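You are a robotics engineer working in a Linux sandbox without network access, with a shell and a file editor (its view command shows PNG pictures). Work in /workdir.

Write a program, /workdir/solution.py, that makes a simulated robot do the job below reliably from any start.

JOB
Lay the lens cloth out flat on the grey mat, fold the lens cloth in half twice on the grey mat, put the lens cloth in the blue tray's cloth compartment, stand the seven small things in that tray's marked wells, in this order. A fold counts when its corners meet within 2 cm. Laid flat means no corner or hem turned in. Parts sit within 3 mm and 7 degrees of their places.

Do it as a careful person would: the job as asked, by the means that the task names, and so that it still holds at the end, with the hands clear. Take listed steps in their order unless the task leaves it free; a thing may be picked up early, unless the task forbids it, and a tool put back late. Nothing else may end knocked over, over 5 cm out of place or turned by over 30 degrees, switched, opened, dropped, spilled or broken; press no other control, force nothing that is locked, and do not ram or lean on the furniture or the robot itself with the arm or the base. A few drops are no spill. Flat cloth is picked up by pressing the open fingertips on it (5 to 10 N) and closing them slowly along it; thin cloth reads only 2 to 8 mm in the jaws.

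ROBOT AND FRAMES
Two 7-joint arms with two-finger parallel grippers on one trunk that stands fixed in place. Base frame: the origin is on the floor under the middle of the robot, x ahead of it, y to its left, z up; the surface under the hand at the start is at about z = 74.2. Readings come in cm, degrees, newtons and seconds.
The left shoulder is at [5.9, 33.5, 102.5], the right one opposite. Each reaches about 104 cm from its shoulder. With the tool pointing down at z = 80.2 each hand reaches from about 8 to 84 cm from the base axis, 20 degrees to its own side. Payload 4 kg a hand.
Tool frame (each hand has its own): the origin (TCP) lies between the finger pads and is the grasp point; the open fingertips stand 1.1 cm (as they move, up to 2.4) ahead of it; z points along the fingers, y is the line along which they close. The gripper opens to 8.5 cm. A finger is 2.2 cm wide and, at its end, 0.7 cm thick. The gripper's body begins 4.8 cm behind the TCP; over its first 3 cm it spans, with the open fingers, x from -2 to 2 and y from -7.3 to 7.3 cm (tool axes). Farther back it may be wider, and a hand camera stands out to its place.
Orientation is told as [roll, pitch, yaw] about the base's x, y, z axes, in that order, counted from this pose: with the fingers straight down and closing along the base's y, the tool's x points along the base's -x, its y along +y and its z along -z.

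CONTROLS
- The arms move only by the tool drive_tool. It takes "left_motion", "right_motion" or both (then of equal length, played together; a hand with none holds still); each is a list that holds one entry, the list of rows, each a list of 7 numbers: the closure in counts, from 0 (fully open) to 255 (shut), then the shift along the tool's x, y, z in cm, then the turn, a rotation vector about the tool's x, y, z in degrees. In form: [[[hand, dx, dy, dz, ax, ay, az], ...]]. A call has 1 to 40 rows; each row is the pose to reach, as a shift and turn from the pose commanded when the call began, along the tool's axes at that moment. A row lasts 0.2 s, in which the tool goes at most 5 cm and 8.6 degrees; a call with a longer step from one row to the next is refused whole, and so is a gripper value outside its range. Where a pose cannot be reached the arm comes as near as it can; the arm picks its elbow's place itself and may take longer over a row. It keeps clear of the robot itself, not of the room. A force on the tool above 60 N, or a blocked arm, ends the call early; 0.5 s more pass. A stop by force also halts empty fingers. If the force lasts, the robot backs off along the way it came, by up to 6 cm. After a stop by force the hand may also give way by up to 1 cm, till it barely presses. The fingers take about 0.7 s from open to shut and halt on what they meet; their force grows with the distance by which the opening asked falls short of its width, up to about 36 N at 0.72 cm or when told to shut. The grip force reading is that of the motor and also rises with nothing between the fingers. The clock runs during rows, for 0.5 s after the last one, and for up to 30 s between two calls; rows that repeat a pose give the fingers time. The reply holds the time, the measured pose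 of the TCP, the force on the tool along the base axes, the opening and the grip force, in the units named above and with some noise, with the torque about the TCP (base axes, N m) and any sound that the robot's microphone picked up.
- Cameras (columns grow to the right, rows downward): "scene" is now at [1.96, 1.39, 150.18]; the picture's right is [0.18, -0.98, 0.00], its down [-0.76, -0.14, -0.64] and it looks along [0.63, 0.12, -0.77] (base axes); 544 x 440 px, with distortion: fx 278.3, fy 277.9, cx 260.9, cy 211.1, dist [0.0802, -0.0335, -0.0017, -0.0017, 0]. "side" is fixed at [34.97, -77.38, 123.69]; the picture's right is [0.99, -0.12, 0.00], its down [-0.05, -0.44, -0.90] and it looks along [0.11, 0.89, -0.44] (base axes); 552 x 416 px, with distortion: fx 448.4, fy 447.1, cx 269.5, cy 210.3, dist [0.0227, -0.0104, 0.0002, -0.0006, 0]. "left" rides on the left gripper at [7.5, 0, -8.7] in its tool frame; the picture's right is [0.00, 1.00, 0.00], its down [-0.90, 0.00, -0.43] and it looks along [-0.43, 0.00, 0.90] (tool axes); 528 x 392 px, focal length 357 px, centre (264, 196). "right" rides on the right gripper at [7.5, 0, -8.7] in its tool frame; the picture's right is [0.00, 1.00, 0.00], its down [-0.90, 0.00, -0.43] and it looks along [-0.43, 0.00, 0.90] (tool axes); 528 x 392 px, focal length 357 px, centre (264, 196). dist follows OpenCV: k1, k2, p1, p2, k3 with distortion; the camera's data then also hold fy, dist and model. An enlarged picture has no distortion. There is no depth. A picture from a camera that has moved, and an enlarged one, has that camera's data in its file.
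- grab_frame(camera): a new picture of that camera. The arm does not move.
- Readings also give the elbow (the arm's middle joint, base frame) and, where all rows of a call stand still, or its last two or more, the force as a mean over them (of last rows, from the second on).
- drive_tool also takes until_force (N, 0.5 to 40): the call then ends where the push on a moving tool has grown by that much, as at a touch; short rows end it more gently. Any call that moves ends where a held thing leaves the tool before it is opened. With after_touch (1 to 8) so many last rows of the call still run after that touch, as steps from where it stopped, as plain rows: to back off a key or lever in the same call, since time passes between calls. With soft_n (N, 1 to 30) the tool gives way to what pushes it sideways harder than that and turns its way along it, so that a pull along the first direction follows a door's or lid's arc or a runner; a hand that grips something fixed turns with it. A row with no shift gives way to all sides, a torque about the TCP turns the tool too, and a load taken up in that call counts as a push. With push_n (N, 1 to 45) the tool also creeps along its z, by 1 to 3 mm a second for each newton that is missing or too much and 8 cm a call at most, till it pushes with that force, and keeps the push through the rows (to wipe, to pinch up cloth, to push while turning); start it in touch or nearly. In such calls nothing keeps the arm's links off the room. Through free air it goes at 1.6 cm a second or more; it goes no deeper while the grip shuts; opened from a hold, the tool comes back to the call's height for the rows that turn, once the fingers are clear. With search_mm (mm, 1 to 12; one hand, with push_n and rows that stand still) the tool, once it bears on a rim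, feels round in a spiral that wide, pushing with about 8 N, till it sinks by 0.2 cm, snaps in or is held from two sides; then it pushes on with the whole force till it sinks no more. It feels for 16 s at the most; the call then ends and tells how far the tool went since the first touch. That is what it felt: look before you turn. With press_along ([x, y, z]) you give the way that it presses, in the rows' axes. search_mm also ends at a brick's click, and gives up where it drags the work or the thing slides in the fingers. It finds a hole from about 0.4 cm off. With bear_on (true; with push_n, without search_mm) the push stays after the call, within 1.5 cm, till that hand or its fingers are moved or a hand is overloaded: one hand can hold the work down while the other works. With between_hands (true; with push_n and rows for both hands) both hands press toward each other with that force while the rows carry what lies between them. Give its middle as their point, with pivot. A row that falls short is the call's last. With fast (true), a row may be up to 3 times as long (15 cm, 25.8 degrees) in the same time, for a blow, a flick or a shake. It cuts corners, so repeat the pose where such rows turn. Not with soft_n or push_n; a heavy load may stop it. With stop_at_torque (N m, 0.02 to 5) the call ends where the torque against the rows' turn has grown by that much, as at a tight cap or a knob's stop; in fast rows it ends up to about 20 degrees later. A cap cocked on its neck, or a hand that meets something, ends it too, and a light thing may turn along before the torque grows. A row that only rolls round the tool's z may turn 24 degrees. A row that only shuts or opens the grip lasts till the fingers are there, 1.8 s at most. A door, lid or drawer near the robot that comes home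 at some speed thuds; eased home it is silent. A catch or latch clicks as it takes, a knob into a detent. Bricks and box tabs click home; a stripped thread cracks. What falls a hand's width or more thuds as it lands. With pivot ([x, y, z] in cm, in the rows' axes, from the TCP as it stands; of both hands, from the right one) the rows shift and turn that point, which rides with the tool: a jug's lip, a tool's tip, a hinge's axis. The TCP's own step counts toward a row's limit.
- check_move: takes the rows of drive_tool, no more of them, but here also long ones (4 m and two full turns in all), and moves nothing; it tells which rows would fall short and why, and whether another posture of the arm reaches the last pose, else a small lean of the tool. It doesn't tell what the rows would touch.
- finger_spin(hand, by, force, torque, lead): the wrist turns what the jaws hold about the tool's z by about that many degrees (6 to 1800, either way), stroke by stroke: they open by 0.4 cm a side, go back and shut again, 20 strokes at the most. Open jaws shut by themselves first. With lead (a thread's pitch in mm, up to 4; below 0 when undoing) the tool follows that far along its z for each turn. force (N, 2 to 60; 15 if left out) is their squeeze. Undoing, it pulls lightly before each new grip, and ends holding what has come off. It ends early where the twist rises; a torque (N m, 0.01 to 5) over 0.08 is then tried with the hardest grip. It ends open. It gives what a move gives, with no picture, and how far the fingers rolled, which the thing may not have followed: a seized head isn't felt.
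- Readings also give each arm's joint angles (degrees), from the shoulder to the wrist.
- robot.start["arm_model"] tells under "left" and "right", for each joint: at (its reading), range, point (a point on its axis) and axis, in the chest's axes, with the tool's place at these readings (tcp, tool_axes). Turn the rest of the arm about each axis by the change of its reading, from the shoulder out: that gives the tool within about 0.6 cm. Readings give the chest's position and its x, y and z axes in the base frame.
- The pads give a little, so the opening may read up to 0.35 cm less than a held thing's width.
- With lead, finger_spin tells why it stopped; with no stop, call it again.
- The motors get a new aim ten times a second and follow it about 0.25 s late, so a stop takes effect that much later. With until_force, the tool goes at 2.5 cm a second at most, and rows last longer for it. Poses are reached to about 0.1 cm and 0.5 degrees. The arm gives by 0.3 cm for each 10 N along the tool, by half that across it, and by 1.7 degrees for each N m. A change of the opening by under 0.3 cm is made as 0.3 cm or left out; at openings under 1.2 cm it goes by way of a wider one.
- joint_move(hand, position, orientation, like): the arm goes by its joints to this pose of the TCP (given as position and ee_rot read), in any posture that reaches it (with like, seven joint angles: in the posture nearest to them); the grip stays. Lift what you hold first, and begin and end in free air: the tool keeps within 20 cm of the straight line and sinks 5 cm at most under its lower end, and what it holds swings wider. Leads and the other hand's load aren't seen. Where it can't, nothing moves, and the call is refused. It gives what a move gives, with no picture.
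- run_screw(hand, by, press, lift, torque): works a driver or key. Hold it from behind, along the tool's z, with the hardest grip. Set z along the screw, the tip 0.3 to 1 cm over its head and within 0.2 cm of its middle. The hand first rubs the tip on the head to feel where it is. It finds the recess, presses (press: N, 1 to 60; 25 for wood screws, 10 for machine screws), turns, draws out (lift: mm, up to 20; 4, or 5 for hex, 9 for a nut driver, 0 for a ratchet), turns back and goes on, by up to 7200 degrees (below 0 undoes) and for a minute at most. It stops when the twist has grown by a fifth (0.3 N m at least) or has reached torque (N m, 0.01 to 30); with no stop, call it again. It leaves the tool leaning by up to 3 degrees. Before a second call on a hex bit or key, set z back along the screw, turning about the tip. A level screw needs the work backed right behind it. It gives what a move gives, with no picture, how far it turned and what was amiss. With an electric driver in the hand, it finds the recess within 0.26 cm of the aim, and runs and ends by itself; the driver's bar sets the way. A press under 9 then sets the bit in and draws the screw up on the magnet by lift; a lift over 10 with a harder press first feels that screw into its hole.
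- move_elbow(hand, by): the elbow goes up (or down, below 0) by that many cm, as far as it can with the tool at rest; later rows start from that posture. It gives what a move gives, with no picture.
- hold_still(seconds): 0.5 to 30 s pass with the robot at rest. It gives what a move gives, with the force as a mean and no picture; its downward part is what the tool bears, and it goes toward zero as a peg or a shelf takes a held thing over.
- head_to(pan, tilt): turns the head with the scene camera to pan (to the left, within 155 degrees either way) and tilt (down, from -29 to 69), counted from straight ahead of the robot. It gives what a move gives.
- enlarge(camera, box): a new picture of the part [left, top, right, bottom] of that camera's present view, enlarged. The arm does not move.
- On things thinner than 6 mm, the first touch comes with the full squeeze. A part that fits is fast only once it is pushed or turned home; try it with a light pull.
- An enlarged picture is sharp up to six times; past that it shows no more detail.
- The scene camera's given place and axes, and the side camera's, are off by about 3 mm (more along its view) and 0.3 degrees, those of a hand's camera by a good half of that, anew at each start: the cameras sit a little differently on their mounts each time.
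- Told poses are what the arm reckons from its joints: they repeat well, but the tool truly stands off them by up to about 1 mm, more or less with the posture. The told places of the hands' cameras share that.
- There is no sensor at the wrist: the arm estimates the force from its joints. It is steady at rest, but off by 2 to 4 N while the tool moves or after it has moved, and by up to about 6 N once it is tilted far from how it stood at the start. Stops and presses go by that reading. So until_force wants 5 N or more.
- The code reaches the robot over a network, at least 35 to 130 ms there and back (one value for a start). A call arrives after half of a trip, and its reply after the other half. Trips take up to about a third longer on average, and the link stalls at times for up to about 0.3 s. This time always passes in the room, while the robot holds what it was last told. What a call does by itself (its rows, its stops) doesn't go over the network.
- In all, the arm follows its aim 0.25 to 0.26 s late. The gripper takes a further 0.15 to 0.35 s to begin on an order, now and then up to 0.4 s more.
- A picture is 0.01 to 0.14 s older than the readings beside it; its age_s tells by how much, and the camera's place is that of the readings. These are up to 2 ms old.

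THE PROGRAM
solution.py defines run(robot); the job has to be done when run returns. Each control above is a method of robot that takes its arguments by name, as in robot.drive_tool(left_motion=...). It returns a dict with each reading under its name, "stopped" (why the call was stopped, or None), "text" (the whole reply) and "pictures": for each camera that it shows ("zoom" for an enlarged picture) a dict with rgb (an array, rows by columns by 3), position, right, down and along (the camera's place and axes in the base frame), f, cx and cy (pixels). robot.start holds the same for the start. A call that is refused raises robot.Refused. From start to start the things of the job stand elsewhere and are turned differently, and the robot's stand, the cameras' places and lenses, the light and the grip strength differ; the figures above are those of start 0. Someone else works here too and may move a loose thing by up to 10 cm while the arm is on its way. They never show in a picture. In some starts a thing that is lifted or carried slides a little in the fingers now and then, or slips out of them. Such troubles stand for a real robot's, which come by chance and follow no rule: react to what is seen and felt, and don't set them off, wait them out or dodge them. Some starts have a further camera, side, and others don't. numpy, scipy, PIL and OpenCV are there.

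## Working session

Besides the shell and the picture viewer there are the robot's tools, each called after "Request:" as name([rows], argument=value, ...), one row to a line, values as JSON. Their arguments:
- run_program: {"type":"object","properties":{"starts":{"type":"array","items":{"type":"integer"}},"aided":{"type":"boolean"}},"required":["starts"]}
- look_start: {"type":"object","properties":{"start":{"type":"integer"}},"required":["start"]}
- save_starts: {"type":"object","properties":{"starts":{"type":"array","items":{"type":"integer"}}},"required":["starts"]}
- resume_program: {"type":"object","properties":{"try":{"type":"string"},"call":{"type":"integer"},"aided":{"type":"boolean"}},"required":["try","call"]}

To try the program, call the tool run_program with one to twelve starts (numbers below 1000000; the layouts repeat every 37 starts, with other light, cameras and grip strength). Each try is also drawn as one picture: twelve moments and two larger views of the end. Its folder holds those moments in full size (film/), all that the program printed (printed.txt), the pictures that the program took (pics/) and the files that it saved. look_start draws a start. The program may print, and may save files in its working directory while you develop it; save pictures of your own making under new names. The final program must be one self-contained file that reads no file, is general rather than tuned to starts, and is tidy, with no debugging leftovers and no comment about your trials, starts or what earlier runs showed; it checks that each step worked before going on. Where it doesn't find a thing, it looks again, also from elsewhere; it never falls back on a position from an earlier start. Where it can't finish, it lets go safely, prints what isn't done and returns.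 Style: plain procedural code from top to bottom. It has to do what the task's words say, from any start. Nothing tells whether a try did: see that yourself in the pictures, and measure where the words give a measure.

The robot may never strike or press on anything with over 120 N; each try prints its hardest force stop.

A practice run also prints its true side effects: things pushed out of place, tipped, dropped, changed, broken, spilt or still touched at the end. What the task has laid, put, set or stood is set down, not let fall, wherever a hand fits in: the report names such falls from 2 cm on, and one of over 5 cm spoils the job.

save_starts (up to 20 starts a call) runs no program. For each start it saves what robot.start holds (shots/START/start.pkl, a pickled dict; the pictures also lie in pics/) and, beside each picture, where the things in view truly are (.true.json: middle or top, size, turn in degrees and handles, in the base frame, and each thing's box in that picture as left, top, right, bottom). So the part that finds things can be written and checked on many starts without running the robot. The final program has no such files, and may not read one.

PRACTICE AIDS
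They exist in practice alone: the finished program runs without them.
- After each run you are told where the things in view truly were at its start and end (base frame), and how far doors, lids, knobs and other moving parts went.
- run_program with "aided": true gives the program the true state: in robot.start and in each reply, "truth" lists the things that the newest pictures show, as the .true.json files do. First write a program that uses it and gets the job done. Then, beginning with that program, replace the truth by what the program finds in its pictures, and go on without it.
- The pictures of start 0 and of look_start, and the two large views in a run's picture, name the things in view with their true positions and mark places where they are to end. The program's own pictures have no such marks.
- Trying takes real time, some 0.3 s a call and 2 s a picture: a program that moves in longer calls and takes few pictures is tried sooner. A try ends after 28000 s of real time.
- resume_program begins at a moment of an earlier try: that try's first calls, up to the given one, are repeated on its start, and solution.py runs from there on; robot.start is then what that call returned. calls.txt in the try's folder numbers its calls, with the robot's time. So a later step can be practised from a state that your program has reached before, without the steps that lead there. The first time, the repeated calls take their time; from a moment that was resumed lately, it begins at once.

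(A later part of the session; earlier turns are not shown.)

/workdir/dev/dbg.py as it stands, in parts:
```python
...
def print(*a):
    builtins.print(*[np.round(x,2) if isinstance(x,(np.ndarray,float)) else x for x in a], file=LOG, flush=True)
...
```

```bash
cd /workdir; cat dev/things.py; cat dev/dbg.py dev/dcloth.py dev/dfold.py dev/b2.py dev/b3.py dev/mk.sh dev/vs.py dev/fs.py dev/ms.py
```

```text
# ---------------------------------------------------------------- the small things: handling them

def plan_grip(hand, p, yaws, pitches, span, thing=None):
    """The yaw and the pitch (a lean along the pads) for the TCP at p that are in reach and keep clearest."""
    balls, plans, opening = obstacles(thing), [], span + (1.6 if thing else 1.0)
    for yaw, pitch in itertools.product((wrist_yaw(hand, p, y) for y in yaws), pitches):
        lean, turn = pitch * toward(yaw), abs(swing(hand, p, yaw))
        cost = abs(pitch) + 30 * abs(overreach(hand, p, lean)) + max(turn - 60, 0) / 10 + 5 * max(turn - WRIST_SWING, 0)
        cost += 60 * max(1.2 - gripper_gap(p, tool_axes(yaw, lean), opening, balls), 0)
        plans.append(dict(p=p, yaw=yaw, pitch=pitch, lean=lean, span=span, opening=opening, cost=cost))
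    return min(plans, key=lambda plan: plan["cost"])


def span_of(thing, way):
    """The thing's width along a level way."""
    if thing["kind"] != BOX and thing["stands"]:
        return THINGS[thing["kind"]]["across"]
    return np.ptp(all_corners(thing["kind"]) @ (thing["R"].T @ vec(way, 0)))


def plan_take(hand, thing):
    """How to take a thing from above; the hand at the tray takes a box by its faces."""
    R, pitches = thing["R"], (0, 5, -5, 10, -10, 16, -16)
    if not thing["stands"]:
        p = vec(thing["xy"] - R[:2, 2], ground(thing["xy"]) + 2.75)
        turns = [heading(R[:, 2])]
    else:
        p = thing["foot"] + THINGS[thing["kind"]]["grip"] * UP
        turns = heading(R[:, 0]) + vec((0, 90)[:1 + (hand == "left")] if thing["kind"] == BOX else range(0, 180, 15))
    plans = [plan_grip(hand, p, (yaw, yaw + 180), pitches, span_of(thing, toward(yaw + 90)), thing) for yaw in turns]
    return min(plans, key=lambda plan: plan["cost"] + plan["opening"])


def rise(hand, z):
    go(hand, dict(p=vec(pos(hand)[:2], max(pos(hand)[2], z)), step=2.5))


def look_closely(hand, rough):
    """Looks at a thing from three sides with the hand's camera; gives its exact pose, or None if it is not there."""
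    kind, views, middle = rough["kind"], [], plan_take(hand, rough)["yaw"]
    rise(hand, 89)
    for turn in (90, -90, 0):
        yaw = easy_yaw(hand, rough["xy"], middle + turn)
        p = vec(rough["xy"] - (4.3 if rough["stands"] else 0) * toward(yaw), 89)
        go(hand, dict(p=p, yaw=easy_yaw(hand, p, yaw), lean=(0, 0), opening=FULL_OPENING), rest=2)
        views.append(shaded(photo(hand)))
    standing, lying = (refined(best_place(kind, views, rough["xy"], stances(kind, up), 4.2, 0.35), views) for up in (True, False))
    thing = lying if lying["fit"] > 1.1 * standing["fit"] else standing
    if thing["stands"]:
        sides = [best_place(kind, [pic], thing["xy"], [thing["R"]], 0.4, 0.05)["xy"] for pic in views[:2]]
        thing = {**thing, **resting(kind, np.mean(sides, axis=0), thing["R"])}
    still_there = match(thing, views[-1], np.zeros((1, 3)), 0.25)[0] > 0.4 * thing["score"]
    return thing if thing["score"] > 0.17 and still_there else None


def take(hand, thing, plan):
    """Lowers the open fingers round a thing and shuts them; tells whether they hold it."""
    go(hand, dict(p=vec(plan["p"][:2], pos(hand)[2]), yaw=plan["yaw"], lean=plan["lean"], opening=plan["opening"]), rest=1)
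    blocked = go(hand, dict(p=plan["p"], lean=plan["lean"], step=0.5), until_force=8)
    if not blocked or pos(hand)[2] < plan["p"][2] + 0.5:
        go(hand, dict(opening=0), rest=3)
        if 0.6 * plan["span"] < width(hand) < plan["span"] + 0.4:
            S["loose"] = [t for t in S["loose"] if norm(t["xy"] - thing["xy"]) > 2]
            return True
    release(hand, plan)
    return False


def release(hand, plan):
    """Opens the fingers a little and draws them up and away."""
    go(hand, dict(opening=max(plan["opening"], width(hand) + 1.0)), rest=3)
    go(hand, dict(p=pos(hand) + 4 * UP, step=1), dict(p=vec(pos(hand)[:2], max(pos(hand)[2] + 4, 89))))


def carry(hand, goal, height):
    """Takes the held thing to above the goal, low over all that is in its way; tells whether it is still held."""
    balls, (yaw, lean), shares = obstacles(), attitude(hand), np.linspace(0, 1, 15)
    path = pos(hand)[:2] + shares[:, None] * (goal["p"] - pos(hand))[:2]
    near = np.linalg.norm(path[:, None] - balls[:, :2], axis=-1) < balls[:, 3] + 4.5
    tops = np.maximum((near * (balls[:, 2] + balls[:, 3])).max(1), np.where(is_open_bench(path, 4), MAT_TOP, BLOCK_TOP))
    rises = ndimage.maximum_filter1d(tops, 3) + height + 2.2
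    rise(hand, rises[0])
    go(hand, *[dict(p=vec(xy, z), yaw=yaw + t * (goal["yaw"] - yaw), lean=lean + t * (goal["lean"] - lean))
               for xy, z, t in zip(path, rises, shares)], step=3.5, rest=1)
    return bool(holding([hand]))


def lower(hand, p, lean, free):
    """Goes down to p, feeling for a touch from free cm above it on; tells how far above p it came to rest."""
    go(hand, dict(p=vec(p[:2], min(p[2] + free, pos(hand)[2])), lean=lean, step=2), rest=1)
    go(hand, dict(p=p - 0.5 * UP, lean=lean, step=0.3), until_force=6)
    return pos(hand)[2] - p[2]


def free_spot():
    """A clear place on the mat that both hands reach with ease."""
    def cost(xy):
        crowd = max(14 - np.linalg.norm(obstacles()[:, :2] - xy, axis=1).min(), 0)
        return sum(abs(norm(xy - SHOULDER[h][:2]) - 50) for h in S["hands"]) + 10 * crowd

    return min((on_bench(x, y) for x in range(-9, 13, 3) for y in range(-9, 13, 3)), key=cost)


def set_down(hand, thing, plan, yaws):
    """Sets the held thing down on the mat as it was taken, at one of the yaws; gives its new pose, or None."""
    spot, height = free_spot(), plan["p"][2] - ground(thing["xy"])
    goal = plan_grip(hand, vec(spot, MAT_TOP + height), yaws, [plan["pitch"]], plan["span"])
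    if not carry(hand, goal, height):
        return None
    lower(hand, goal["p"], goal["lean"], 2.0)
    held = holding([hand])
    release(hand, goal)
    spin = turned(goal["yaw"] - plan["yaw"])
    moved = dict(resting(thing["kind"], spot + spin[:2, :2] @ (thing["xy"] - plan["p"][:2]), spin @ thing["R"]), score=1)
    S["loose"].append(moved)
    return moved if held else None


def look_at_wells():
    """Fits the tray's pose to two opposite views from the right hand, whose errors cancel; tells whether it fits."""
    for again in (False, True):
        if again and not find_tray():
            break
        rise("right", 91)
        views = []
        for side in (1, -1):
            p = vec(in_tray(*BLOCK_MIDDLE), 92)
            yaw = wrist_yaw("right", p, S["tray"][2] + 90 * side)
            go("right", dict(p=p, yaw=yaw, lean=(0, 0), opening=FULL_OPENING), rest=2)
            views.append(shaded(photo("right")))
        if fit_tray(views, 1.0):
            return True
    return False


def put_in_well(hand, thing, plan, well):
    """Carries the held thing to its well and lowers it to the floor of it; tells whether it is in."""
    kind, height = thing["kind"], THINGS[thing["kind"]]["grip"]
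    yaws = S["tray"][2] + vec((90, -90) if kind == BOX else range(0, 360, 15))
    goal = plan_grip(hand, vec(in_tray(*well), WELL_FLOOR + height), yaws, [plan["pitch"]], plan["span"])
    if not carry(hand, goal, height):
        return False
    short = lower(hand, goal["p"], goal["lean"], BLOCK_TOP - WELL_FLOOR + 2)
    if holding([hand]) and 1.7 < short < 4.5:
        play({hand: [(pos(hand), axes(hand), 0)] * 10}, push_n=8, search_mm=4)
        short = lower(hand, vec(pos(hand)[:2], goal["p"][2]), goal["lean"], 4)
    if not holding([hand]) or short > 1.7:
        return False
    release(hand, goal)
    S["stowed"].append(dict(kind=kind, xy=goal["p"][:2], foot=goal["p"] - height * UP, R=turned(S["tray"][2] + 90)))
    return True


def hand_for(thing):
    """The hand at the tray if it reaches the thing well, else the other one."""
    near = norm(thing["xy"] - SHOULDER["right"][:2]) < 68 and from_bench(thing["xy"])[1] < MAT_HALF
    return "right" if near or "left" not in S["hands"] else "left"


def stow(kinds, well):
    """Stands a loose thing of the first kind in the well; kinds are all that are still loose."""
    thing, misses = None, 0
    for _ in range(9):
        if thing is None:
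            seen = survey(kinds, misses > 1)
            if not seen:
                continue
            thing = seen[misses // 2 % len(seen)]
        hand = hand_for(thing)
        if OTHER[hand] in S["hands"]:
            park(OTHER[hand])
        if hand == "right" and thing["stands"] and not look_at_wells():
            return False
        thing = look_closely(hand, thing)
        plan = thing and plan_take(hand, thing)
        if not thing or not take(hand, thing, plan):
            thing, misses = None, misses + 1
        elif not thing["stands"]:
            thing = stand_up(hand, thing, plan)
        elif hand == "right" and put_in_well(hand, thing, plan, well):
            return True
        else:
            thing = set_down(hand, thing, plan, range(0, 360, 30)) if holding([hand]) else None
    return False


def stow_things():
    """Stands all the small things in their wells; gives the names of those that are not in."""
    jobs = [(kind, well) for kind, thing in THINGS.items() for well in thing["wells"]]
    missing = []
    for k, (kind, well) in enumerate(jobs):
        if not stow([kind for kind, _ in jobs[k:]] + missing, well):
            missing.append(kind)
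    return missing


def stand_up(hand, thing, plan):
    """Lays a held, lying thing across the mat, takes it again with a leaning hand and swings it upright."""
    thing = set_down(hand, thing, plan, [bearing(hand, free_spot()) + quarter for quarter in (90, -90)])
    if thing is None:
        return None
    way, height = thing["R"][:2, 2], THINGS[thing["kind"]]["grip"] - 2.2
    p = corner_pose(thing["foot"][:2] + (height - 0.5) * way, -45 * way, 0) + 0.1 * UP
    plan = plan_grip(hand, p, [heading(way)], [-45], span_of(thing, left_of(way)), thing)
    if not take(hand, thing, plan):
        return None
    ahead, over = (p - thing["foot"])[:2] @ way, p[2] - thing["foot"][2]
    go(hand, dict(p=p + 8 * UP, step=2))
    p = vec(thing["xy"] - over * way, MAT_TOP + ahead)
    go(hand, dict(p=p + 3 * UP, lean=45 * way), turn=5)
    lower(hand, p, 45 * way, 1.5)
    go(hand, dict(opening=plan["opening"] + 0.5), rest=3)
    go(hand, dict(p=pos(hand) - 6 * axes(hand)[:, 2], step=1), dict(p=pos(hand) - 6 * axes(hand)[:, 2] + 8 * UP))
    tip = Rot.from_rotvec(-90 * vec(left_of(way), 0), degrees=True).as_matrix()
    return dict(resting(thing["kind"], thing["xy"], tip @ thing["R"]), score=1)


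import pickle, time, builtins
LOG=open("log.txt","w")
def print(*a):
    builtins.print(*[np.round(x,2) if isinstance(x,(np.ndarray,float)) else x for x in a], file=LOG, flush=True)
def dump(name, obj):
    pickle.dump(obj, open(name + ".pkl", "wb"))
def truth(name):
    return [t for t in S.get("truth",{}).values() if t["name"] == name]
def st(tag, h="left"):
    n=S["now"]; y,l=attitude(h)
    print(tag, h[0], n["t"], n[h+"_position"], round(y), l.round(), "F", n[h+"_ft_force"], "w", n[h+"_grip_width"], n[h+"_grasp_force"], (n["stopped"] or "")[:90])
class Spy:
    def __init__(s, r): s.r=r; s.start=r.start; s.Refused=r.Refused; s.n=0; S["t0"]=time.time()
    def __getattr__(s, name):
        def call(**k):
            s.n+=1
            r=getattr(s.r,name)(**k)
            ts=r.get("truth") or []
            if ts and name in ("grab_frame","enlarge"):
                old={k:t for k,t in S.get("truth",{}).items() if t["name"] not in {u["name"] for u in ts}}
                S["truth"]={**old,**{(t["name"],i):t for i,t in enumerate(ts)}}
            extra=[x[:200] for x in r["text"].split("\n") if x and not x.startswith(("t:","left","right","chest","head","stopped"))]
            extra=[x for x in extra if not x.startswith("stops so far")]
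            if name not in ("grab_frame","enlarge") and (extra or r.get("stopped")) and "as much as was asked" not in (r.get("stopped") or ""): print("    #%d"%s.n, name, (r.get("stopped") or "")[:110], *extra)
            return r
        return call
_begin=begin
def begin(robot): _begin(Spy(robot))
def mark(*a): print("#%d t=%.0f rt=%.0f"%(S["robot"].n,S["now"]["t"],time.time()-S["t0"]),*a)
def corners():
    return np.array(truth("lens cloth")[0]["own_corners"])[:,:2]
def wait(s):
    return note(S["robot"].hold_still(seconds=s))
class Late(Exception): pass
CAP=1100
def late():
    if time.time()-S["t0"]>CAP: raise Late()
def wrapf(name, after):
    f=globals()[name]
    def g(*a,**k):
        r=f(*a,**k); after(r,*a,**k); return r
    globals()[name]=g
def _seen(c):
    if c is None: mark("no cloth"); return
    t=truth("lens cloth"); S["k"]=S.get("k",0)+1; S["last"]=c
    mark("see",S["k"],"share",c["share"],"size",frame_size(c),"gaps",vec(list(corner_gaps(c).values())),*((t[0]["lies_open"],np.round(from_bench(corners()),1).tolist()) if t else ()))
    S["vc"]=on_bench(0,3 if from_bench(c["middle"])[1]>-20 else -25); g=level_grid(S["vc"],33,MAT_TOP,0.2); S["im"]=sample(c["pic"],c["pic"]["rgb"],g)
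    if t:
        for q in corners(): cv2.circle(S["im"],px(q),3,(0,255,0),1)
    cv2.putText(S["im"],"%d #%d %.2f"%(S["k"],S["robot"].n,c["share"]),(3,14),0,0.5,(255,255,0),1); save()
    dump("c%02d"%S["k"],({k:v for k,v in c["pic"].items() if k!="tone"},S["white"]["scene"],S["mat"],S["yaw"],t)); late()
def px(q): return tuple(int(v) for v in ((S["vc"]+33-q)/0.2)[::-1])
def save(): cv2.imwrite("v%02d.png"%S["k"],S["im"][...,::-1])
wrapf("see_cloth",_seen)
def _pinched(r,plans,*a,**k):
    for h,p in plans.items():
        d=toward(p["yaw"]+90)*2.7; cv2.line(S["im"],px(p["xy"]-d),px(p["xy"]+d),(0,255,255) if h=="left" else (255,255,0),2 if h in r else 1)
        print("   pinch",h,from_bench(p["xy"]),round(p["yaw"]),p["lean"],"cost",round(p.get("cost",0)),"w",width(h),"err",norm(pos(h)[:2]-p["xy"]))
    save()
wrapf("pinch",_pinched)
wrapf("lay_with_two",lambda r,p,*a:print("   two:",*a))
wrapf("drag",lambda r,c,s:print("   drag",from_bench(np.array(c)).round(1).tolist(),np.round(s,1).tolist()))
_lay=lay
def lay(hands,*a):
    print("   lay",[width(h) for h in hands],norm(pos("left")-pos("right"))); _lay(hands,*a)

def spread():
    c=np.array(truth("lens cloth")[0]["own_corners"]); return vec([norm(c[i]-c[j]) for i,j in ((0,1),(1,2),(2,3),(3,0),(0,2),(1,3))])
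def hung0():
    p=zoom("scene",S["scene"],[vec(pos(h)[:2]+d,z) for h in HANDS for z in (73,93) for d in (vec(0,8),vec(0,-8))])
    cv2.imwrite("h%02d.png"%S["k"],p["rgb"][...,::-1]); print("   hung",[width(h) for h in HANDS],truth("lens cloth")[0]["own_corners"])
def tc(fresh=True):
    if fresh: photo("scene")
    return np.array(truth("lens cloth")[0]["own_corners"])
def tcs(tag,fresh=False):
    if not truth("lens cloth") or "order" not in S: return mark(tag)
    c=tc(fresh); l=from_bench(c); o=S["order"]; l0=l[o[0]]
    mark(tag,l0.round(1),str(np.c_[l-l0,c[:,2]-74.3][o].round(1).tolist()).replace(" ",""),"P",round(norm(l[o[0]]-l[o[1]]),1),round(norm(l[o[2]]-l[o[3]]),1),"XY",round(max(norm(a-b) for a in l for b in l),1),"3D",round(max(norm(a-b) for a in c for b in c),1),"top",truth("lens cloth")[0]["top_z"])
def flat_order():
    """B right, T right, B left, T left"""
    l=from_bench(tc(False)); m=l.mean(0)
    S["order"]=[int(np.flatnonzero(((l[:,0]>m[0])==a)&((l[:,1]>m[1])==b))[0]) for b in (False,True) for a in (True,False)]
def keepim(tag,pic,extra=None,pts=()):
    S["ns"]=S.get("ns",0)+1; im=pic["rgb"][...,::-1].copy(); T=truth("lens cloth")
    if T and "order" in S:
        for k,q in enumerate(project(pic,np.array(T[0]["own_corners"])[S["order"]])): cv2.circle(im,tuple(q.round().astype(int).tolist()),3,((0,255,0),(0,255,255),(255,255,0),(255,0,0))[k],1)
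    for k,q in enumerate(pts): cv2.drawMarker(im,tuple(project(pic,q).round().astype(int).tolist()),(0,0,255) if k else (255,255,255),cv2.MARKER_CROSS,14,1)
    cv2.putText(im,"%d %s"%(S["ns"],tag),(3,18),0,0.6,(0,255,255),2); cv2.imwrite("s%02d.png"%S["ns"],im)
    dump("P%02d"%S["ns"],dict(tag=tag,pic={k:v for k,v in pic.items() if k!="tone"},white=np.median((pic["rgb"]/np.maximum(pic["tone"],1e-6))[::9,::9].reshape(-1,3),0),mat=S["mat"],yaw=S["yaw"],true=np.array(T[0]["own_corners"])[S["order"]] if T and "order" in S else None,extra=extra))
def before(name,hook):
    f=globals()[name]
    def g(*a,**k): hook(*a,**k); return f(*a,**k)
    globals()[name]=g
_zoom=zoom
def zoom(camera,pic,points):
    S["z"]=_zoom(camera,pic,points); return S["z"]
def _corner(r,h,c,i):
    tcs("  corner %s"%h[0]+(" top %s tips %s"%(from_bench(r[0]).round(1),[(t-r[0]).round(1).tolist() for t in r[1]]) if r else " NONE"))
    keepim("corner "+h,S["z"],(c,i,0.5),[vec(q,c[2]) for q in [r[0]]+r[1]] if r else ())
wrapf("see_corner",_corner)
wrapf("look_down",lambda r,h,e,w:w@toward(S["yaw"])<0 and keepim("whole",r,(e,w)))
def report(tag,*a):
    if tag=="goal": print("      goal",from_bench(a[0]).round(1),"SPREAD",a[1])
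    else: tcs("  %s w %s y %.1f"%(tag,[width(h) for h in HANDS],from_bench(pos("right"))[1]),True)
wrapf("scoop",lambda r,h,*a:print("   scoop",h,"w",width(h)))
before("stroke",lambda hs,xy,s,z,*a:print("   stroke",from_bench(xy).round(1),s.round(1),"z",z))
before("brush_out",lambda c,k,g:print("   brush",from_bench(k).round(1),g.round(1)))
wrapf("settle_posture",lambda r,h,*a:print("   settle",h))
def _flat(c): flat_order(); tcs("FLAT"); keepim("flat",c["pic"])
before("fold_once",_flat)
before("square_up",lambda c:tcs("FOLD1 %s"%frame_size(c).round(1)) or keepim("fold1",c["pic"]))
before("fold_again",lambda c,p:tcs("SQUARED %s"%frame_size(c).round(1)) or keepim("squared",c["pic"],p))
before("align_corners",lambda c,f,t:tcs("%s %s"%("TRAY" if f>MAT_TOP else "FOLD2",frame_size(c).round(1))) or keepim("tray" if f>MAT_TOP else "fold2",c["pic"]))
wrapf("align_corners",lambda r,c,f,t:tcs("ALIGNED %s %s"%("tray" if f>MAT_TOP else "mat",r)))
wrapf("fold_and_stow",lambda r,c,t:tcs("RESULT %s"%r))
CAP=3000
_run=run
def run(robot):
    try: _run(robot)
    except Late: mark("late"); park()
    except Exception:
        import traceback; print(traceback.format_exc())
import random
CAP=2300
def carry_on_mat(cloth,side,off):
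    hand="right"; edge,out=edge_of(cloth,side); edge=outline_beyond(cloth,edge+off[0]*toward(S["yaw"])+off[1]*toward(S["yaw"]+90),out)
    tips=scoop(hand,edge,-out,4,(0,)); end=tips+on_bench(np.clip(45-S["mat"][0],-8,5),0)-cloth["middle"]
    go(hand,held_at(tips,4,-10*out),held_at(end-9*out,12,-10*out),rest=2)
    go(hand,*[held_at(end-s*out,h,-l*out,1.5) for s,h,l in ((8.5,7.5,10),(4,3.5,10),(1.2,1.3,7),(0,0.35,5))])
    play({hand:[(pos(hand)+vec(g/2*out,0),axes(hand),g) for g in (1.5,2.5,3.5,4.5,4.5,4.5,4.5)]})
    go(hand,dict(p=pos(hand)+4*UP,step=1.5),dict(p=pos(hand)+12*UP))
VAR={"fold":((0,-1),(-1,0)),"hem":((-1,0),(0,2)),"open":((0,1),(-2,0)),"crease":((1,0),(0,1))}
_carry=carry_to_tray
def carry_to_tray(cloth):
    for v in random.Random(int(abs(cloth["middle"][0])*1e6)).sample(list(VAR),2):
        tcs("BEFORE "+v); carry_on_mat(cloth,*VAR[v]); cloth=see_cloth(); tcs("AFTER "+v); keepim("after "+v,cloth["pic"])
    tcs("BEFORE tray"); _carry(cloth)
_align=align_corners
def align_corners(c,f,t): _align(c,f,t); return f==MAT_TOP
_run=run
def run(robot):
    try: _run(robot)
    except Late: mark("late"); park()
    except Exception:
        import traceback; print(traceback.format_exc())
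cd /workdir; F=""; for f in "$@"; do F="$F dev/$f.py"; done; cat dev/base.py dev/cam.py dev/bench.py $F > solution.py; python3 dev/chk.py
import sys,glob,numpy as np,cv2
run=sys.argv[1]; w=int(sys.argv[2]) if len(sys.argv)>2 else 170; sl=sys.argv[3] if len(sys.argv)>3 else ':9'; pat=sys.argv[4] if len(sys.argv)>4 else 'v*.png'
rows=[]
for d in sorted(sum([glob.glob(f'/workdir/runs/{r}*' if '_' not in r else f'/workdir/runs/{r}') for r in run.split(',')],[])):
    fs=eval('sorted(glob.glob(d+"/"+pat))['+sl+']')
    ims=[cv2.resize(cv2.imread(f),(w,w),interpolation=cv2.INTER_AREA) for f in fs]
    if ims: cv2.putText(ims[0],d.split('start')[1],(3,w-5),0,0.6,(255,255,0),2); rows.append(ims)
n=max(map(len,rows))
if len(rows)==1 and n>5:
    r=rows[0]; n=1600//w; rows=[r[i:i+n] for i in range(0,len(r),n)]
cv2.imwrite('/tmp/a.png',np.vstack([np.hstack(r+[np.zeros((w,w,3),np.uint8)]*(n-len(r))) for r in rows]))
import sys,glob,pickle,cv2,numpy as np
w=int(sys.argv[2]); want=sys.argv[3].split(','); rows=[]
for d in sorted(sum([glob.glob('/workdir/runs/%s*'%r) for r in sys.argv[1].split(',')],[])):
    tags=[(pickle.load(open(f,'rb'))['tag'],f.replace('/P','/s').replace('.pkl','.png')) for f in sorted(glob.glob(d+'/P*.pkl'))]
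    if not tags: continue
    r=[]
    for t in want:
        name,_,k=t.partition(':'); fs=[f for g,f in tags if g.startswith(name)]
        try: im=cv2.resize(cv2.imread(fs[int(k or -1)]),(w,int(w*.8)),interpolation=cv2.INTER_AREA)
        except IndexError: im=np.zeros((int(w*.8),w,3),np.uint8)
        r.append(im)
    cv2.putText(r[0],d.split('start')[1],(3,int(w*.8)-5),0,0.6,(255,255,0),2); rows.append(np.hstack(r))
cv2.imwrite('/tmp/a.png',np.vstack(rows))
import sys,glob,cv2,numpy as np
w=int(sys.argv[2]); ims=[]
for r in sys.argv[1].split(','):
    d=sorted(glob.glob('/workdir/runs/%s*'%r))[-1]
    for f in eval('sorted(glob.glob(d+"/s[0-9]*.png"))['+(sys.argv[3] if len(sys.argv)>3 else ':')+']'):
        im=cv2.resize(cv2.imread(f),(w,int(w*.81)),interpolation=cv2.INTER_AREA); cv2.putText(im,r,(3,im.shape[0]-5),0,0.5,(255,255,0),1); ims.append(im)
    print(r,*[l.rstrip()[:200] for l in open(d+'/log.txt') if 'pairs' not in l],sep='\n  ')
n=1600//w; ims+=[np.zeros_like(ims[0])]*(-len(ims)%n if len(ims)>n else 0)
cv2.imwrite('/tmp/a.png',np.vstack([np.hstack(ims[i:i+n]) for i in range(0,len(ims),n)]))
```

```bash
cd /workdir; for s in 407 414 437; do echo == $s; cut -c1-260 runs/075_start$s/printed.txt | tail -40; done
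```

```text
== 407
== 414
== 437
```

```bash
cd /workdir; for s in 407 414 437; do echo == $s; grep -n -A8 FLAT runs/075_start$s/log.txt | cut -c1-260 ; done; grep -n "N)" runs/075_start4{07,18,20}/log.txt | cut -c1-200 | head
```

```text
== 407
52:#203 t=469 rt=1863 FLAT [ 13.1 -13.6] [[0.0,0.0,0.0],[-29.5,0.2,0.0],[0.4,29.6,0.5],[-29.1,29.9,0.0]] P 29.5 29.5 XY 41.9 3D 41.9 top 74.9
53-   pinch left [-1.   14.47] -91 [-0. -0.] cost 0 w 0.28 err 0.07
54-   pinch right [ -1.7  -11.75] -271 [0. 0.] cost 0 w 0.33 err 0.09
55-    #210 drive_tool stopped in row 7 (left hand): the held thing left the tool; the commanded pose is now the measured one
56-#217 t=501 rt=2030 see 18 share 0.28 size [15.49 24.61] gaps [4.88 6.35 2.76 2.1 ] 0.3 [[-11.8, -21.6], [-11.7, -17.3], [-4.5, -1.5], [-5.6, -0.0]]
57-#217 t=501 rt=2030 RESULT False [-11.7 -17.3] [[0.0,0.0,0.4],[-0.1,-4.3,0.3],[7.1,15.8,0.2],[6.0,17.3,0.0]] P 4.3 1.9 XY 22.4 3D 22.4 top 79.0
58-#220 t=503 rt=2035 see 19 share 0.28 size [15.46 24.61] gaps [4.85 6.35 2.76 2.08] 0.3 [[-11.8, -21.6], [-11.7, -17.3], [-4.5, -1.5], [-5.6, -0.0]]
59-   pinch left [-8.91  0.53] -130 [-0. -0.] cost 0 w 0.2 err 0.04
60-   lay [0.2] 50.1
== 414
19:#83 t=190 rt=882 FLAT [ 14.8 -14. ] [[0.0,0.0,0.6],[-29.3,-0.7,0.4],[0.6,28.6,1.2],[-28.9,29.1,0.4]] P 29.3 29.5 XY 41.9 3D 41.9 top 75.5
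20-   pinch left [ 1.24 13.31] -91 [-0. -0.] cost 0 w 0.27 err 0.09
21-   pinch right [  0.66 -13.09] -271 [0. 0.] cost 0 w 1.03 err 0.07
22-    #90 drive_tool stopped in row 7 (left hand): the held thing left the tool; the commanded pose is now the measured one
23-#97 t=224 rt=1058 see 6 share 0.24 size [14.61 21.25] gaps [3.2  5.53 0.63 3.2 ] 0.25 [[-14.2, -19.0], [-12.5, -17.7], [-2.3, -1.3], [-5.5, 1.2]]
24-#97 t=224 rt=1058 RESULT False [-12.5 -17.7] [[0.0,0.0,1.1],[-1.7,-1.4,0.0],[10.3,16.4,0.2],[7.1,18.9,0.0]] P 2.2 4.1 XY 22.1 3D 22.1 top 79.3
25-#100 t=226 rt=1063 see 7 share 0.24 size [14.61 21.42] gaps [3.27 5.66 0.63 3.2 ] 0.25 [[-14.2, -19.0], [-12.5, -17.7], [-2.3, -1.3], [-5.5, 1.2]]
26-   pinch right [-10.66  -4.39] -70 [ 0. -0.] cost 0 w 0.3 err 0.11
27-   lay [0.3] 51.27
== 437
19:#83 t=193 rt=774 FLAT [ 13.8 -15.2] [[0.0,0.0,0.1],[-29.7,-0.4,0.0],[-0.5,29.8,0.0],[-30.0,28.3,0.0]] P 29.7 29.5 XY 42.0 3D 42.0 top 75.1
20-   pinch left [-1.57 12.63] -89 [ 0. -0.] cost 0 w 0.33 err 0.09
21-   pinch right [ -1.03 -13.63] -269 [-0.  0.] cost 0 w 0.21 err 0.04
22-    #90 drive_tool stopped in row 7 (left hand): the held thing left the tool; the commanded pose is now the measured one
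23-#97 t=226 rt=945 see 6 share 0.33 size [14.76 28.02] gaps [4.36 7.19 0.54 0.14] 0.34 [[-1.0, -21.3], [-3.3, -17.0], [-0.9, 5.5], [-1.7, 5.6]]
24-#97 t=226 rt=945 RESULT False [ -3.3 -17. ] [[0.0,0.0,0.0],[2.3,-4.3,-0.2],[2.4,22.5,0.1],[1.6,22.6,0.2]] P 4.9 0.8 XY 26.9 3D 26.9 top 79.5
25-#100 t=228 rt=950 see 7 share 0.33 size [14.76 28.02] gaps [4.36 7.19 0.54 0.14] 0.34 [[-1.0, -21.3], [-3.3, -17.0], [-0.9, 5.5], [-1.7, 5.6]]
26-   pinch left [-3.86  4.33] -95 [-0. -0.] cost 0 w 0.99 err 0.05
27-   lay [0.99] 48.08
```

```bash
cd /workdir; python3 dev/vs.py 075_start418 200 :48; cut -c1-200 runs/075_start418/log.txt
```

```text
   settle left
   settle right
#30 t=70 rt=100 see 1 share 0.23 size [13.66 25.73] gaps [2.01 6.63 7.24 0.07] 0.24 [[7.4, 37.7], [13.4, 31.4], [18.8, 17.0], [4.4, 25.5]]
   pinch left [ 7.97 25.31] -205 [-0.  0.] cost 0 w 0.24 err 0.03
   lay [0.24] 48.58
#44 t=107 rt=298 see 2 share 0.57 size [27.86 28.09] gaps [ 0.7   6.94  0.64 11.31] 0.57 [[-9.1, 0.3], [-11.4, -14.9], [-6.5, -4.8], [10.1, 13.2]]
   pinch left [-10.36   3.37] -84 [  1.93 -19.91] cost 28 w 0.24 err 0.13
   pinch right [ -9.08 -12.73] -264 [-1.93 19.91] cost 20 w 0.29 err 0.01
   lay [0.24, 0.29] 15.77
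   two: -5.61 -1 17
#59 t=143 rt=516 see 3 share 0.72 size [28.47 26.57] gaps [0.   4.84 2.34 0.  ] 0.75 [[-18.2, 5.2], [-19.4, -9.7], [6.2, -14.6], [8.1, 9.5]]
   drag [[-17.6, -9.6], [5.2, -13.4]] [[0.7, -8.3], [2.9, -3.8]]
#68 t=168 rt=601 see 4 share 0.76 size [28.49 26.66] gaps [0.09 3.85 0.59 0.  ] 0.8 [[-18.9, 1.9], [-19.3, -14.2], [7.9, -16.6], [7.4, 8.1]]
   drag [[8.1, 8.9], [6.7, -15.5]] [[5.5, 3.2], [7.0, -0.6]]
#77 t=183 rt=658 see 5 share 0.77 size [29.6  26.44] gaps [1.79 4.27 0.37 0.  ] 0.8 [[-16.3, -0.5], [-17.6, -16.3], [12.0, -16.7], [9.6, 7.2]]
   drag [[8.6, 8.6], [-15.2, 4.6]] [[1.7, 9.1], [0.9, 9.4]]
#86 t=209 rt=738 see 6 share 0.82 size [29.67 26.87] gaps [0.   2.67 0.28 0.  ] 0.85 [[-17.1, 9.2], [-16.6, -9.9], [13.1, -8.4], [11.2, 15.6]]
   drag [[-15.2, -9.2], [11.8, -7.5]] [[1.3, -7.7], [2.1, -9.7]]
#95 t=236 rt=810 see 7 share 0.83 size [29.92 26.92] gaps [0.   2.83 0.12 0.  ] 0.86 [[-15.2, 4.4], [-15.6, -14.9], [14.1, -14.1], [13.2, 9.9]]
   drag [[12.2, 11.6], [13.0, -13.2]] [[3.5, 2.5], [2.5, -1.0]]
#104 t=254 rt=866 see 8 share 0.81 size [29.84 26.69] gaps [0.43 3.61 0.27 0.  ] 0.84 [[-13.1, 2.5], [-14.5, -15.0], [15.3, -14.5], [14.6, 9.8]]
   brush [-15.5  13.8] [-1.   6.3]
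    #109 drive_tool stopped in row 12 (left hand): the force on the tool passed its limit at 60 N (the readings are from after the
   drag [[-12.9, -0.7], [-5.3, -12.9]] [[-2.2, 14.1], [0.0, 0.0]]
#113 t=272 rt=939 see 9 share 0.75 size [29.05 26.01] gaps [0.09 1.75 2.54 0.39] 0.79 [[-13.7, 4.5], [-14.4, -12.2], [13.5, -14.3], [14.1, 9.0]]
   drag [[-13.8, 8.1], [-12.8, -11.7]] [[-4.1, 3.3], [-4.4, -1.1]]
   settle left
#123 t=291 rt=1007 see 10 share 0.81 size [30.13 26.97] gaps [0.09 2.96 0.08 0.15] 0.84 [[-15.4, 5.1], [-18.3, -13.2], [11.3, -15.8], [13.4, 8.2]]
   drag [[-17.1, -12.4], [10.3, -14.7]] [[2.0, -5.8], [2.3, -3.3]]
   settle left
   settle right
#134 t=322 rt=1087 see 11 share 0.82 size [30.25 26.81] gaps [0.   2.78 0.   0.27] 0.85 [[-15.0, 1.3], [-16.7, -17.6], [13.0, -18.0], [13.6, 6.0]]
   drag [[12.6, 7.5], [-15.0, 4.9]] [[1.4, 8.9], [1.2, 8.7]]
#143 t=350 rt=1174 see 12 share 0.8 size [29.61 26.67] gaps [0.59 1.95 0.68 0.  ] 0.83 [[-14.8, 8.1], [-18.1, -10.1], [11.2, -14.5], [13.6, 9.5]]
   drag [[12.6, 10.6], [10.2, -13.4]] [[1.6, 2.6], [4.7, -1.3]]
#152 t=366 rt=1232 see 13 share 0.81 size [29.84 27.21] gaps [0.44 3.72 0.05 0.14] 0.84 [[-13.3, 7.0], [-17.3, -10.8], [12.4, -13.9], [14.6, 11.2]]
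   brush [15.6 14.9] [0.8 2.8]
   drag [[12.4, 7.9], [2.6, -11.2]] [[2.8, 6.7], [0.0, 0.0]]
#161 t=384 rt=1293 see 14 share 0.8 size [30.18 28.53] gaps [0.   5.14 0.03 1.32] 0.82 [[-13.3, 7.0], [-17.2, -10.7], [12.2, -12.8], [14.4, 13.2]]
   brush [ 12.8 -14.5] [ 0.5 -1.6]
   drag [[10.5, -9.5], [1.1, 10.1]] [[1.9, -4.6], [0.0, 0.0]]
#170 t=402 rt=1359 see 15 share 0.81 size [29.74 26.79] gaps [0.23 2.85 0.12 0.  ] 0.84 [[-13.0, 7.2], [-17.1, -10.7], [12.4, -14.4], [14.5, 10.0]]
   brush [-13.8  18.1] [-0.   5.9]
   drag [[-13.3, 4.4], [-8.7, -10.0]] [[-0.1, 13.1], [0.0, 0.0]]
#179 t=421 rt=1440 see 16 share 0.68 size [30.6  24.49] gaps [1.13 2.75 5.42 0.39] 0.7 [[-13.3, 18.8], [-18.4, 2.3], [2.2, -10.8], [12.9, 8.9]]
   pinch left [ 9.63 10.16] -120 [-0. -0.] cost 0 w 0.24 err 0.08
   pinch right [-0.31 -6.84] -300 [0. 0.] cost 0 w 0.2 err 0.02
   lay [0.24, 0.2] 22.97
   two: 29.68 1 17
#194 t=460 rt=1658 see 17 share 0.74 size [28.2 26.8] gaps [0.22 3.26 0.54 2.47] 0.76 [[-5.1, 4.8], [-6.2, -13.1], [14.6, -11.3], [19.3, 11.2]]
   drag [[-5.2, -12.2], [17.8, -12.2]] [[-3.7, -6.1], [-1.5, -6.1]]
   settle left
#204 t=493 rt=1742 see 18 share 0.75 size [28.96 26.62] gaps [0.19 3.62 0.69 3.34] 0.77 [[-3.9, 3.1], [-7.3, -14.6], [13.5, -15.3], [21.9, 6.0]]
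   drag [[22.5, 6.5], [-3.9, 7.1]] [[-1.7, 11.0], [-3.4, 7.0]]
#213 t=518 rt=1817 see 19 share 0.77 size [29.71 26.51] gaps [0.01 2.49 0.09 4.34] 0.8 [[-2.9, 5.6], [-0.3, -13.1], [20.0, -6.2], [21.0, 16.8]]
   drag [[0.5, -12.1], [23.1, -5.7]] [[-2.1, -2.2], [-0.5, -9.3]]
#222 t=537 rt=1881 see 20 share 0.76 size [29.42 26.36] gaps [0.05 3.12 0.42 3.5 ] 0.78 [[0.5, 3.5], [-2.1, -14.9], [19.1, -15.1], [26.4, 7.0]]
   drag [[0.2, 7.1], [-1.2, -13.9]] [[-14.1, 3.9], [-12.1, -0.2]]
#231 t=556 rt=1942 see 21 share 0.81 size [30.22 26.63] gaps [0.06 2.77 0.   2.48] 0.84 [[-3.5, 3.3], [-8.5, -15.0], [20.0, -17.7], [23.3, 4.1]]
   drag [[-7.2, -14.2], [19.0, -17.4]] [[-3.3, -4.7], [-2.7, 0.5]]
   settle left
   settle right
#242 t=587 rt=2020 see 22 share 0.78 size [30.29 26.4 ] gaps [0.05 2.43 0.01 3.34] 0.81 [[-3.5, 3.3], [-8.5, -15.1], [18.0, -18.9], [23.3, 3.9]]
   drag [[24.2, 4.6], [-2.8, 6.8]] [[-1.9, 11.5], [-2.4, 6.4]]
#251 t=614 rt=2106 see 23 share 0.8 size [29.94 26.65] gaps [0.   2.77 0.01 0.37] 0.84 [[-4.5, 5.8], [-1.6, -14.0], [27.0, -7.7], [21.0, 15.3]]
   drag [[-0.7, -13.0], [25.3, -7.4]] [[-2.1, -2.7], [-1.1, -8.6]]
#260 t=634 rt=2175 see 24 share 0.83 size [29.69 26.54] gaps [0.   1.53 0.15 0.02] 0.87 [[-2.6, 4.6], [-3.7, -16.3], [25.5, -17.0], [24.3, 7.1]]
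   drag [[25.0, 8.0], [-1.8, 7.4]] [[-2.7, 9.9], [-3.4, 9.1]]
#269 t=655 rt=2259 see 25 share 0.82 size [29.91 26.75] gaps [0.   2.05 0.1  0.24] 0.87 [[-4.4, 9.1], [-0.9, -12.2], [28.1, -6.5], [21.6, 17.0]]
   drag [[22.1, 18.1], [26.3, -5.7]] [[-2.8, 0.2], [-8.0, -3.9]]
#278 t=672 rt=2332 see 26 share 0.75 size [28.89 26.5 ] gaps [0.31 1.34 0.26 4.38] 0.78 [[-4.3, 9.0], [-0.5, -12.3], [23.3, -8.1], [21.5, 16.4]]
#278 t=672 rt=2332 late
```

View /tmp/a.png

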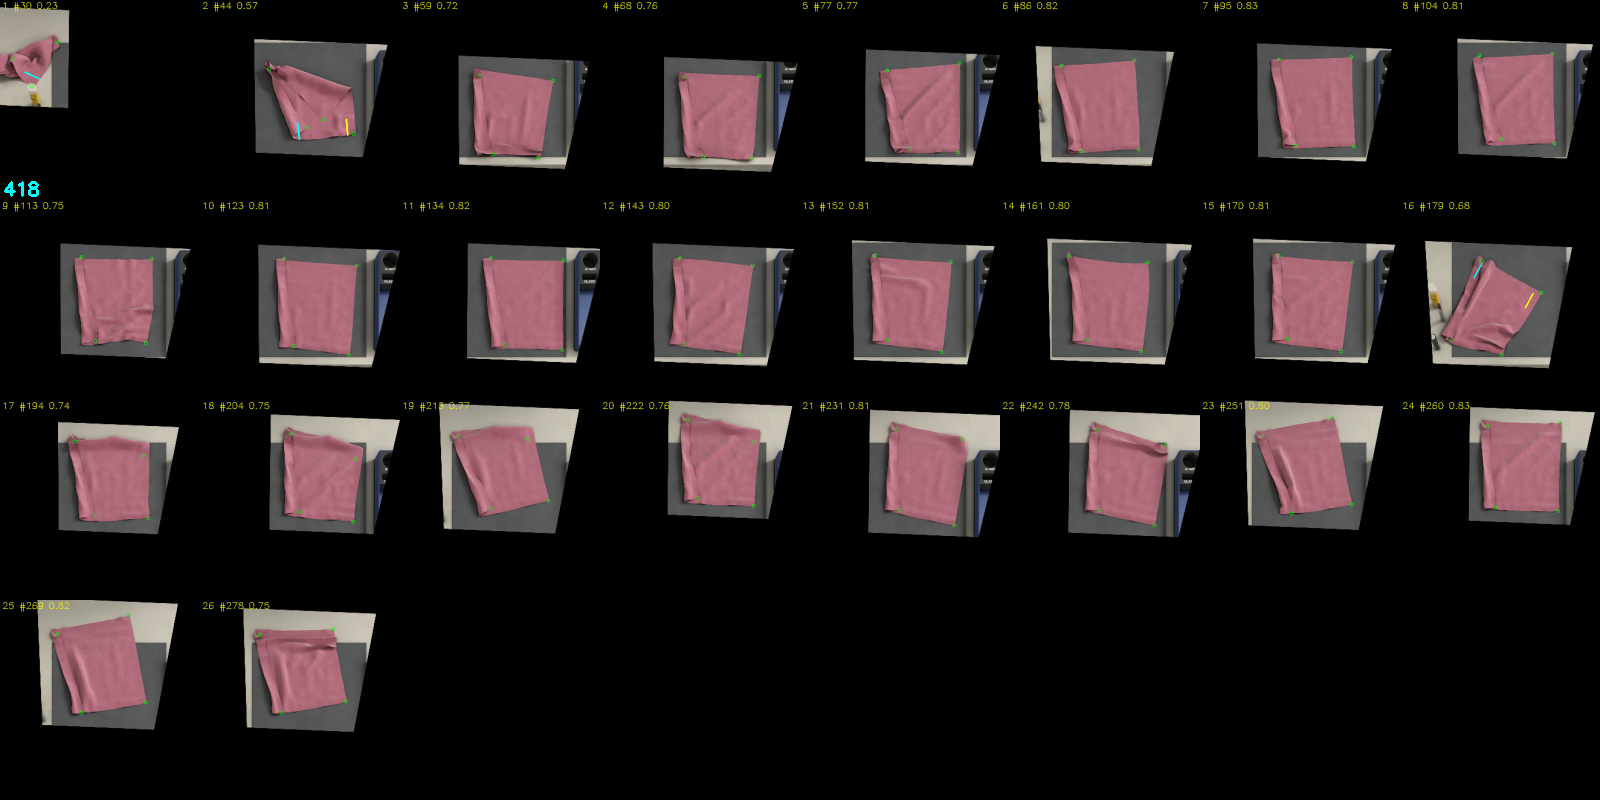

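```bash
cd /workdir; ls runs/075_start414 | head -50; sed -n 82,96p runs/075_start414/calls.txt | cut -c1-250; grep -h "left the tool" runs/07[15]*/log.txt runs/069*/log.txt runs/067*/log.txt | cut -c1-100 | sort | uniq -c | sort -rn | head -30; grep -c "left the tool" runs/07[15]*/log.txt
```

```text
P01.pkl
c01.pkl
c02.pkl
c03.pkl
c04.pkl
c05.pkl
c06.pkl
c07.pkl
c08.pkl
c09.pkl
c10.pkl
c11.pkl
c12.pkl
c13.pkl
calls.txt
film
film.png
log.txt
pics
printed.txt
s01.png
solution.py
v01.png
v02.png
v03.png
v04.png
v05.png
v06.png
v07.png
v08.png
v09.png
v10.png
v11.png
v12.png
v13.png
82 189.9 s grab_frame
83 190.1 s enlarge
84 193.3 s drive_tool
85 194.9 s drive_tool
86 196.1 s drive_tool
87 202.6 s drive_tool
88 204.0 s drive_tool
89 206.8 s drive_tool
90 208.9 s drive_tool
91 212.4 s drive_tool
92 216.0 s drive_tool
93 218.0 s drive_tool
94 220.6 s drive_tool
95 224.2 s drive_tool
96 224.3 s grab_frame
      2     #90 drive_tool stopped in row 7 (left hand): the held thing left the tool; the commanded pose is
      1     #99 drive_tool stopped in row 5 (right hand): the held thing left the tool; the commanded pose i
      1     #95 drive_tool stopped in row 5 (left hand): the held thing left the tool; the commanded pose is
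      1     #93 drive_tool stopped in row 5 (right hand): the held thing left the tool; the commanded pose i
      1     #78 drive_tool stopped in row 5 (right hand): the held thing left the tool; the commanded pose i
      1     #67 drive_tool stopped in row 3 (right hand): the held thing left the tool; the commanded pose i
      1     #54 drive_tool stopped in row 5 (right hand): the held thing left the tool; the commanded pose i
      1     #494 drive_tool stopped in row 7 (right hand): the held thing left the tool; the commanded pose 
      1     #493 drive_tool stopped in row 21 (right hand): the held thing left the tool; the commanded pose
      1     #48 drive_tool stopped in row 5 (right hand): the held thing left the tool; the commanded pose i
      1     #475 drive_tool stopped in row 21 (left hand): the held thing left the tool; the commanded pose 
      1     #473 drive_tool stopped in row 7 (right hand): the held thing left the tool; the commanded pose 
      1     #456 drive_tool stopped in row 5 (right hand): the held thing left the tool; the commanded pose 
      1     #437 drive_tool stopped in row 5 (left hand): the held thing left the tool; the commanded pose i
      1     #409 drive_tool stopped in row 5 (right hand): the held thing left the tool; the commanded pose 
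      1     #376 drive_tool stopped in row 23 (left hand): the held thing left the tool; the commanded pose 
      1     #235 drive_tool stopped in row 7 (left hand): the held thing left the tool; the commanded pose i
      1     #228 drive_tool stopped in row 5 (right hand): the held thing left the tool; the commanded pose 
      1     #210 drive_tool stopped in row 7 (left hand): the held thing left the tool; the commanded pose i
      1     #207 drive_tool stopped in row 2 (right hand): the held thing left the tool; the commanded pose 
      1     #206 drive_tool stopped in row 5 (right hand): the held thing left the tool; the commanded pose 
      1     #195 drive_tool stopped in row 5 (right hand): the held thing left the tool; the commanded pose 
      1     #191 drive_tool stopped in row 5 (right hand): the held thing left the tool; the commanded pose 
      1     #176 drive_tool stopped in row 3 (left hand): the held thing left the tool; the commanded pose i
      1     #157 drive_tool stopped in row 5 (right hand): the held thing left the tool; the commanded pose 
      1     #148 drive_tool stopped in row 5 (left hand): the held thing left the tool; the commanded pose i
      1     #115 drive_tool stopped in row 5 (left hand): the held thing left the tool; the commanded pose i
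runs/071_start384/log.txt:0
runs/071_start385/log.txt:1
runs/071_start386/log.txt:4
runs/071_start387/log.txt:0
runs/071_start388/log.txt:2
runs/071_start389/log.txt:1
runs/071_start390/log.txt:2
runs/071_start391/log.txt:0
runs/071_start392/log.txt:1
runs/071_start393/log.txt:1
runs/071_start394/log.txt:1
runs/071_start395/log.txt:3
runs/075_start407/log.txt:1
runs/075_start413/log.txt:0
runs/075_start414/log.txt:1
runs/075_start417/log.txt:0
runs/075_start418/log.txt:0
runs/075_start420/log.txt:1
runs/075_start423/log.txt:0
runs/075_start428/log.txt:0
runs/075_start433/log.txt:1
runs/075_start436/log.txt:0
runs/075_start437/log.txt:1
runs/075_start442/log.txt:0
```

```bash
cd /workdir; python3 dev/vs.py 075_start407,075_start413,075_start417,075_start428,075_start420,075_start442 100 :16; python3 - <<'E'
import cv2
print(cv2.imread('/tmp/a.png').shape)
E
```

```text
(600, 1600, 3)
```

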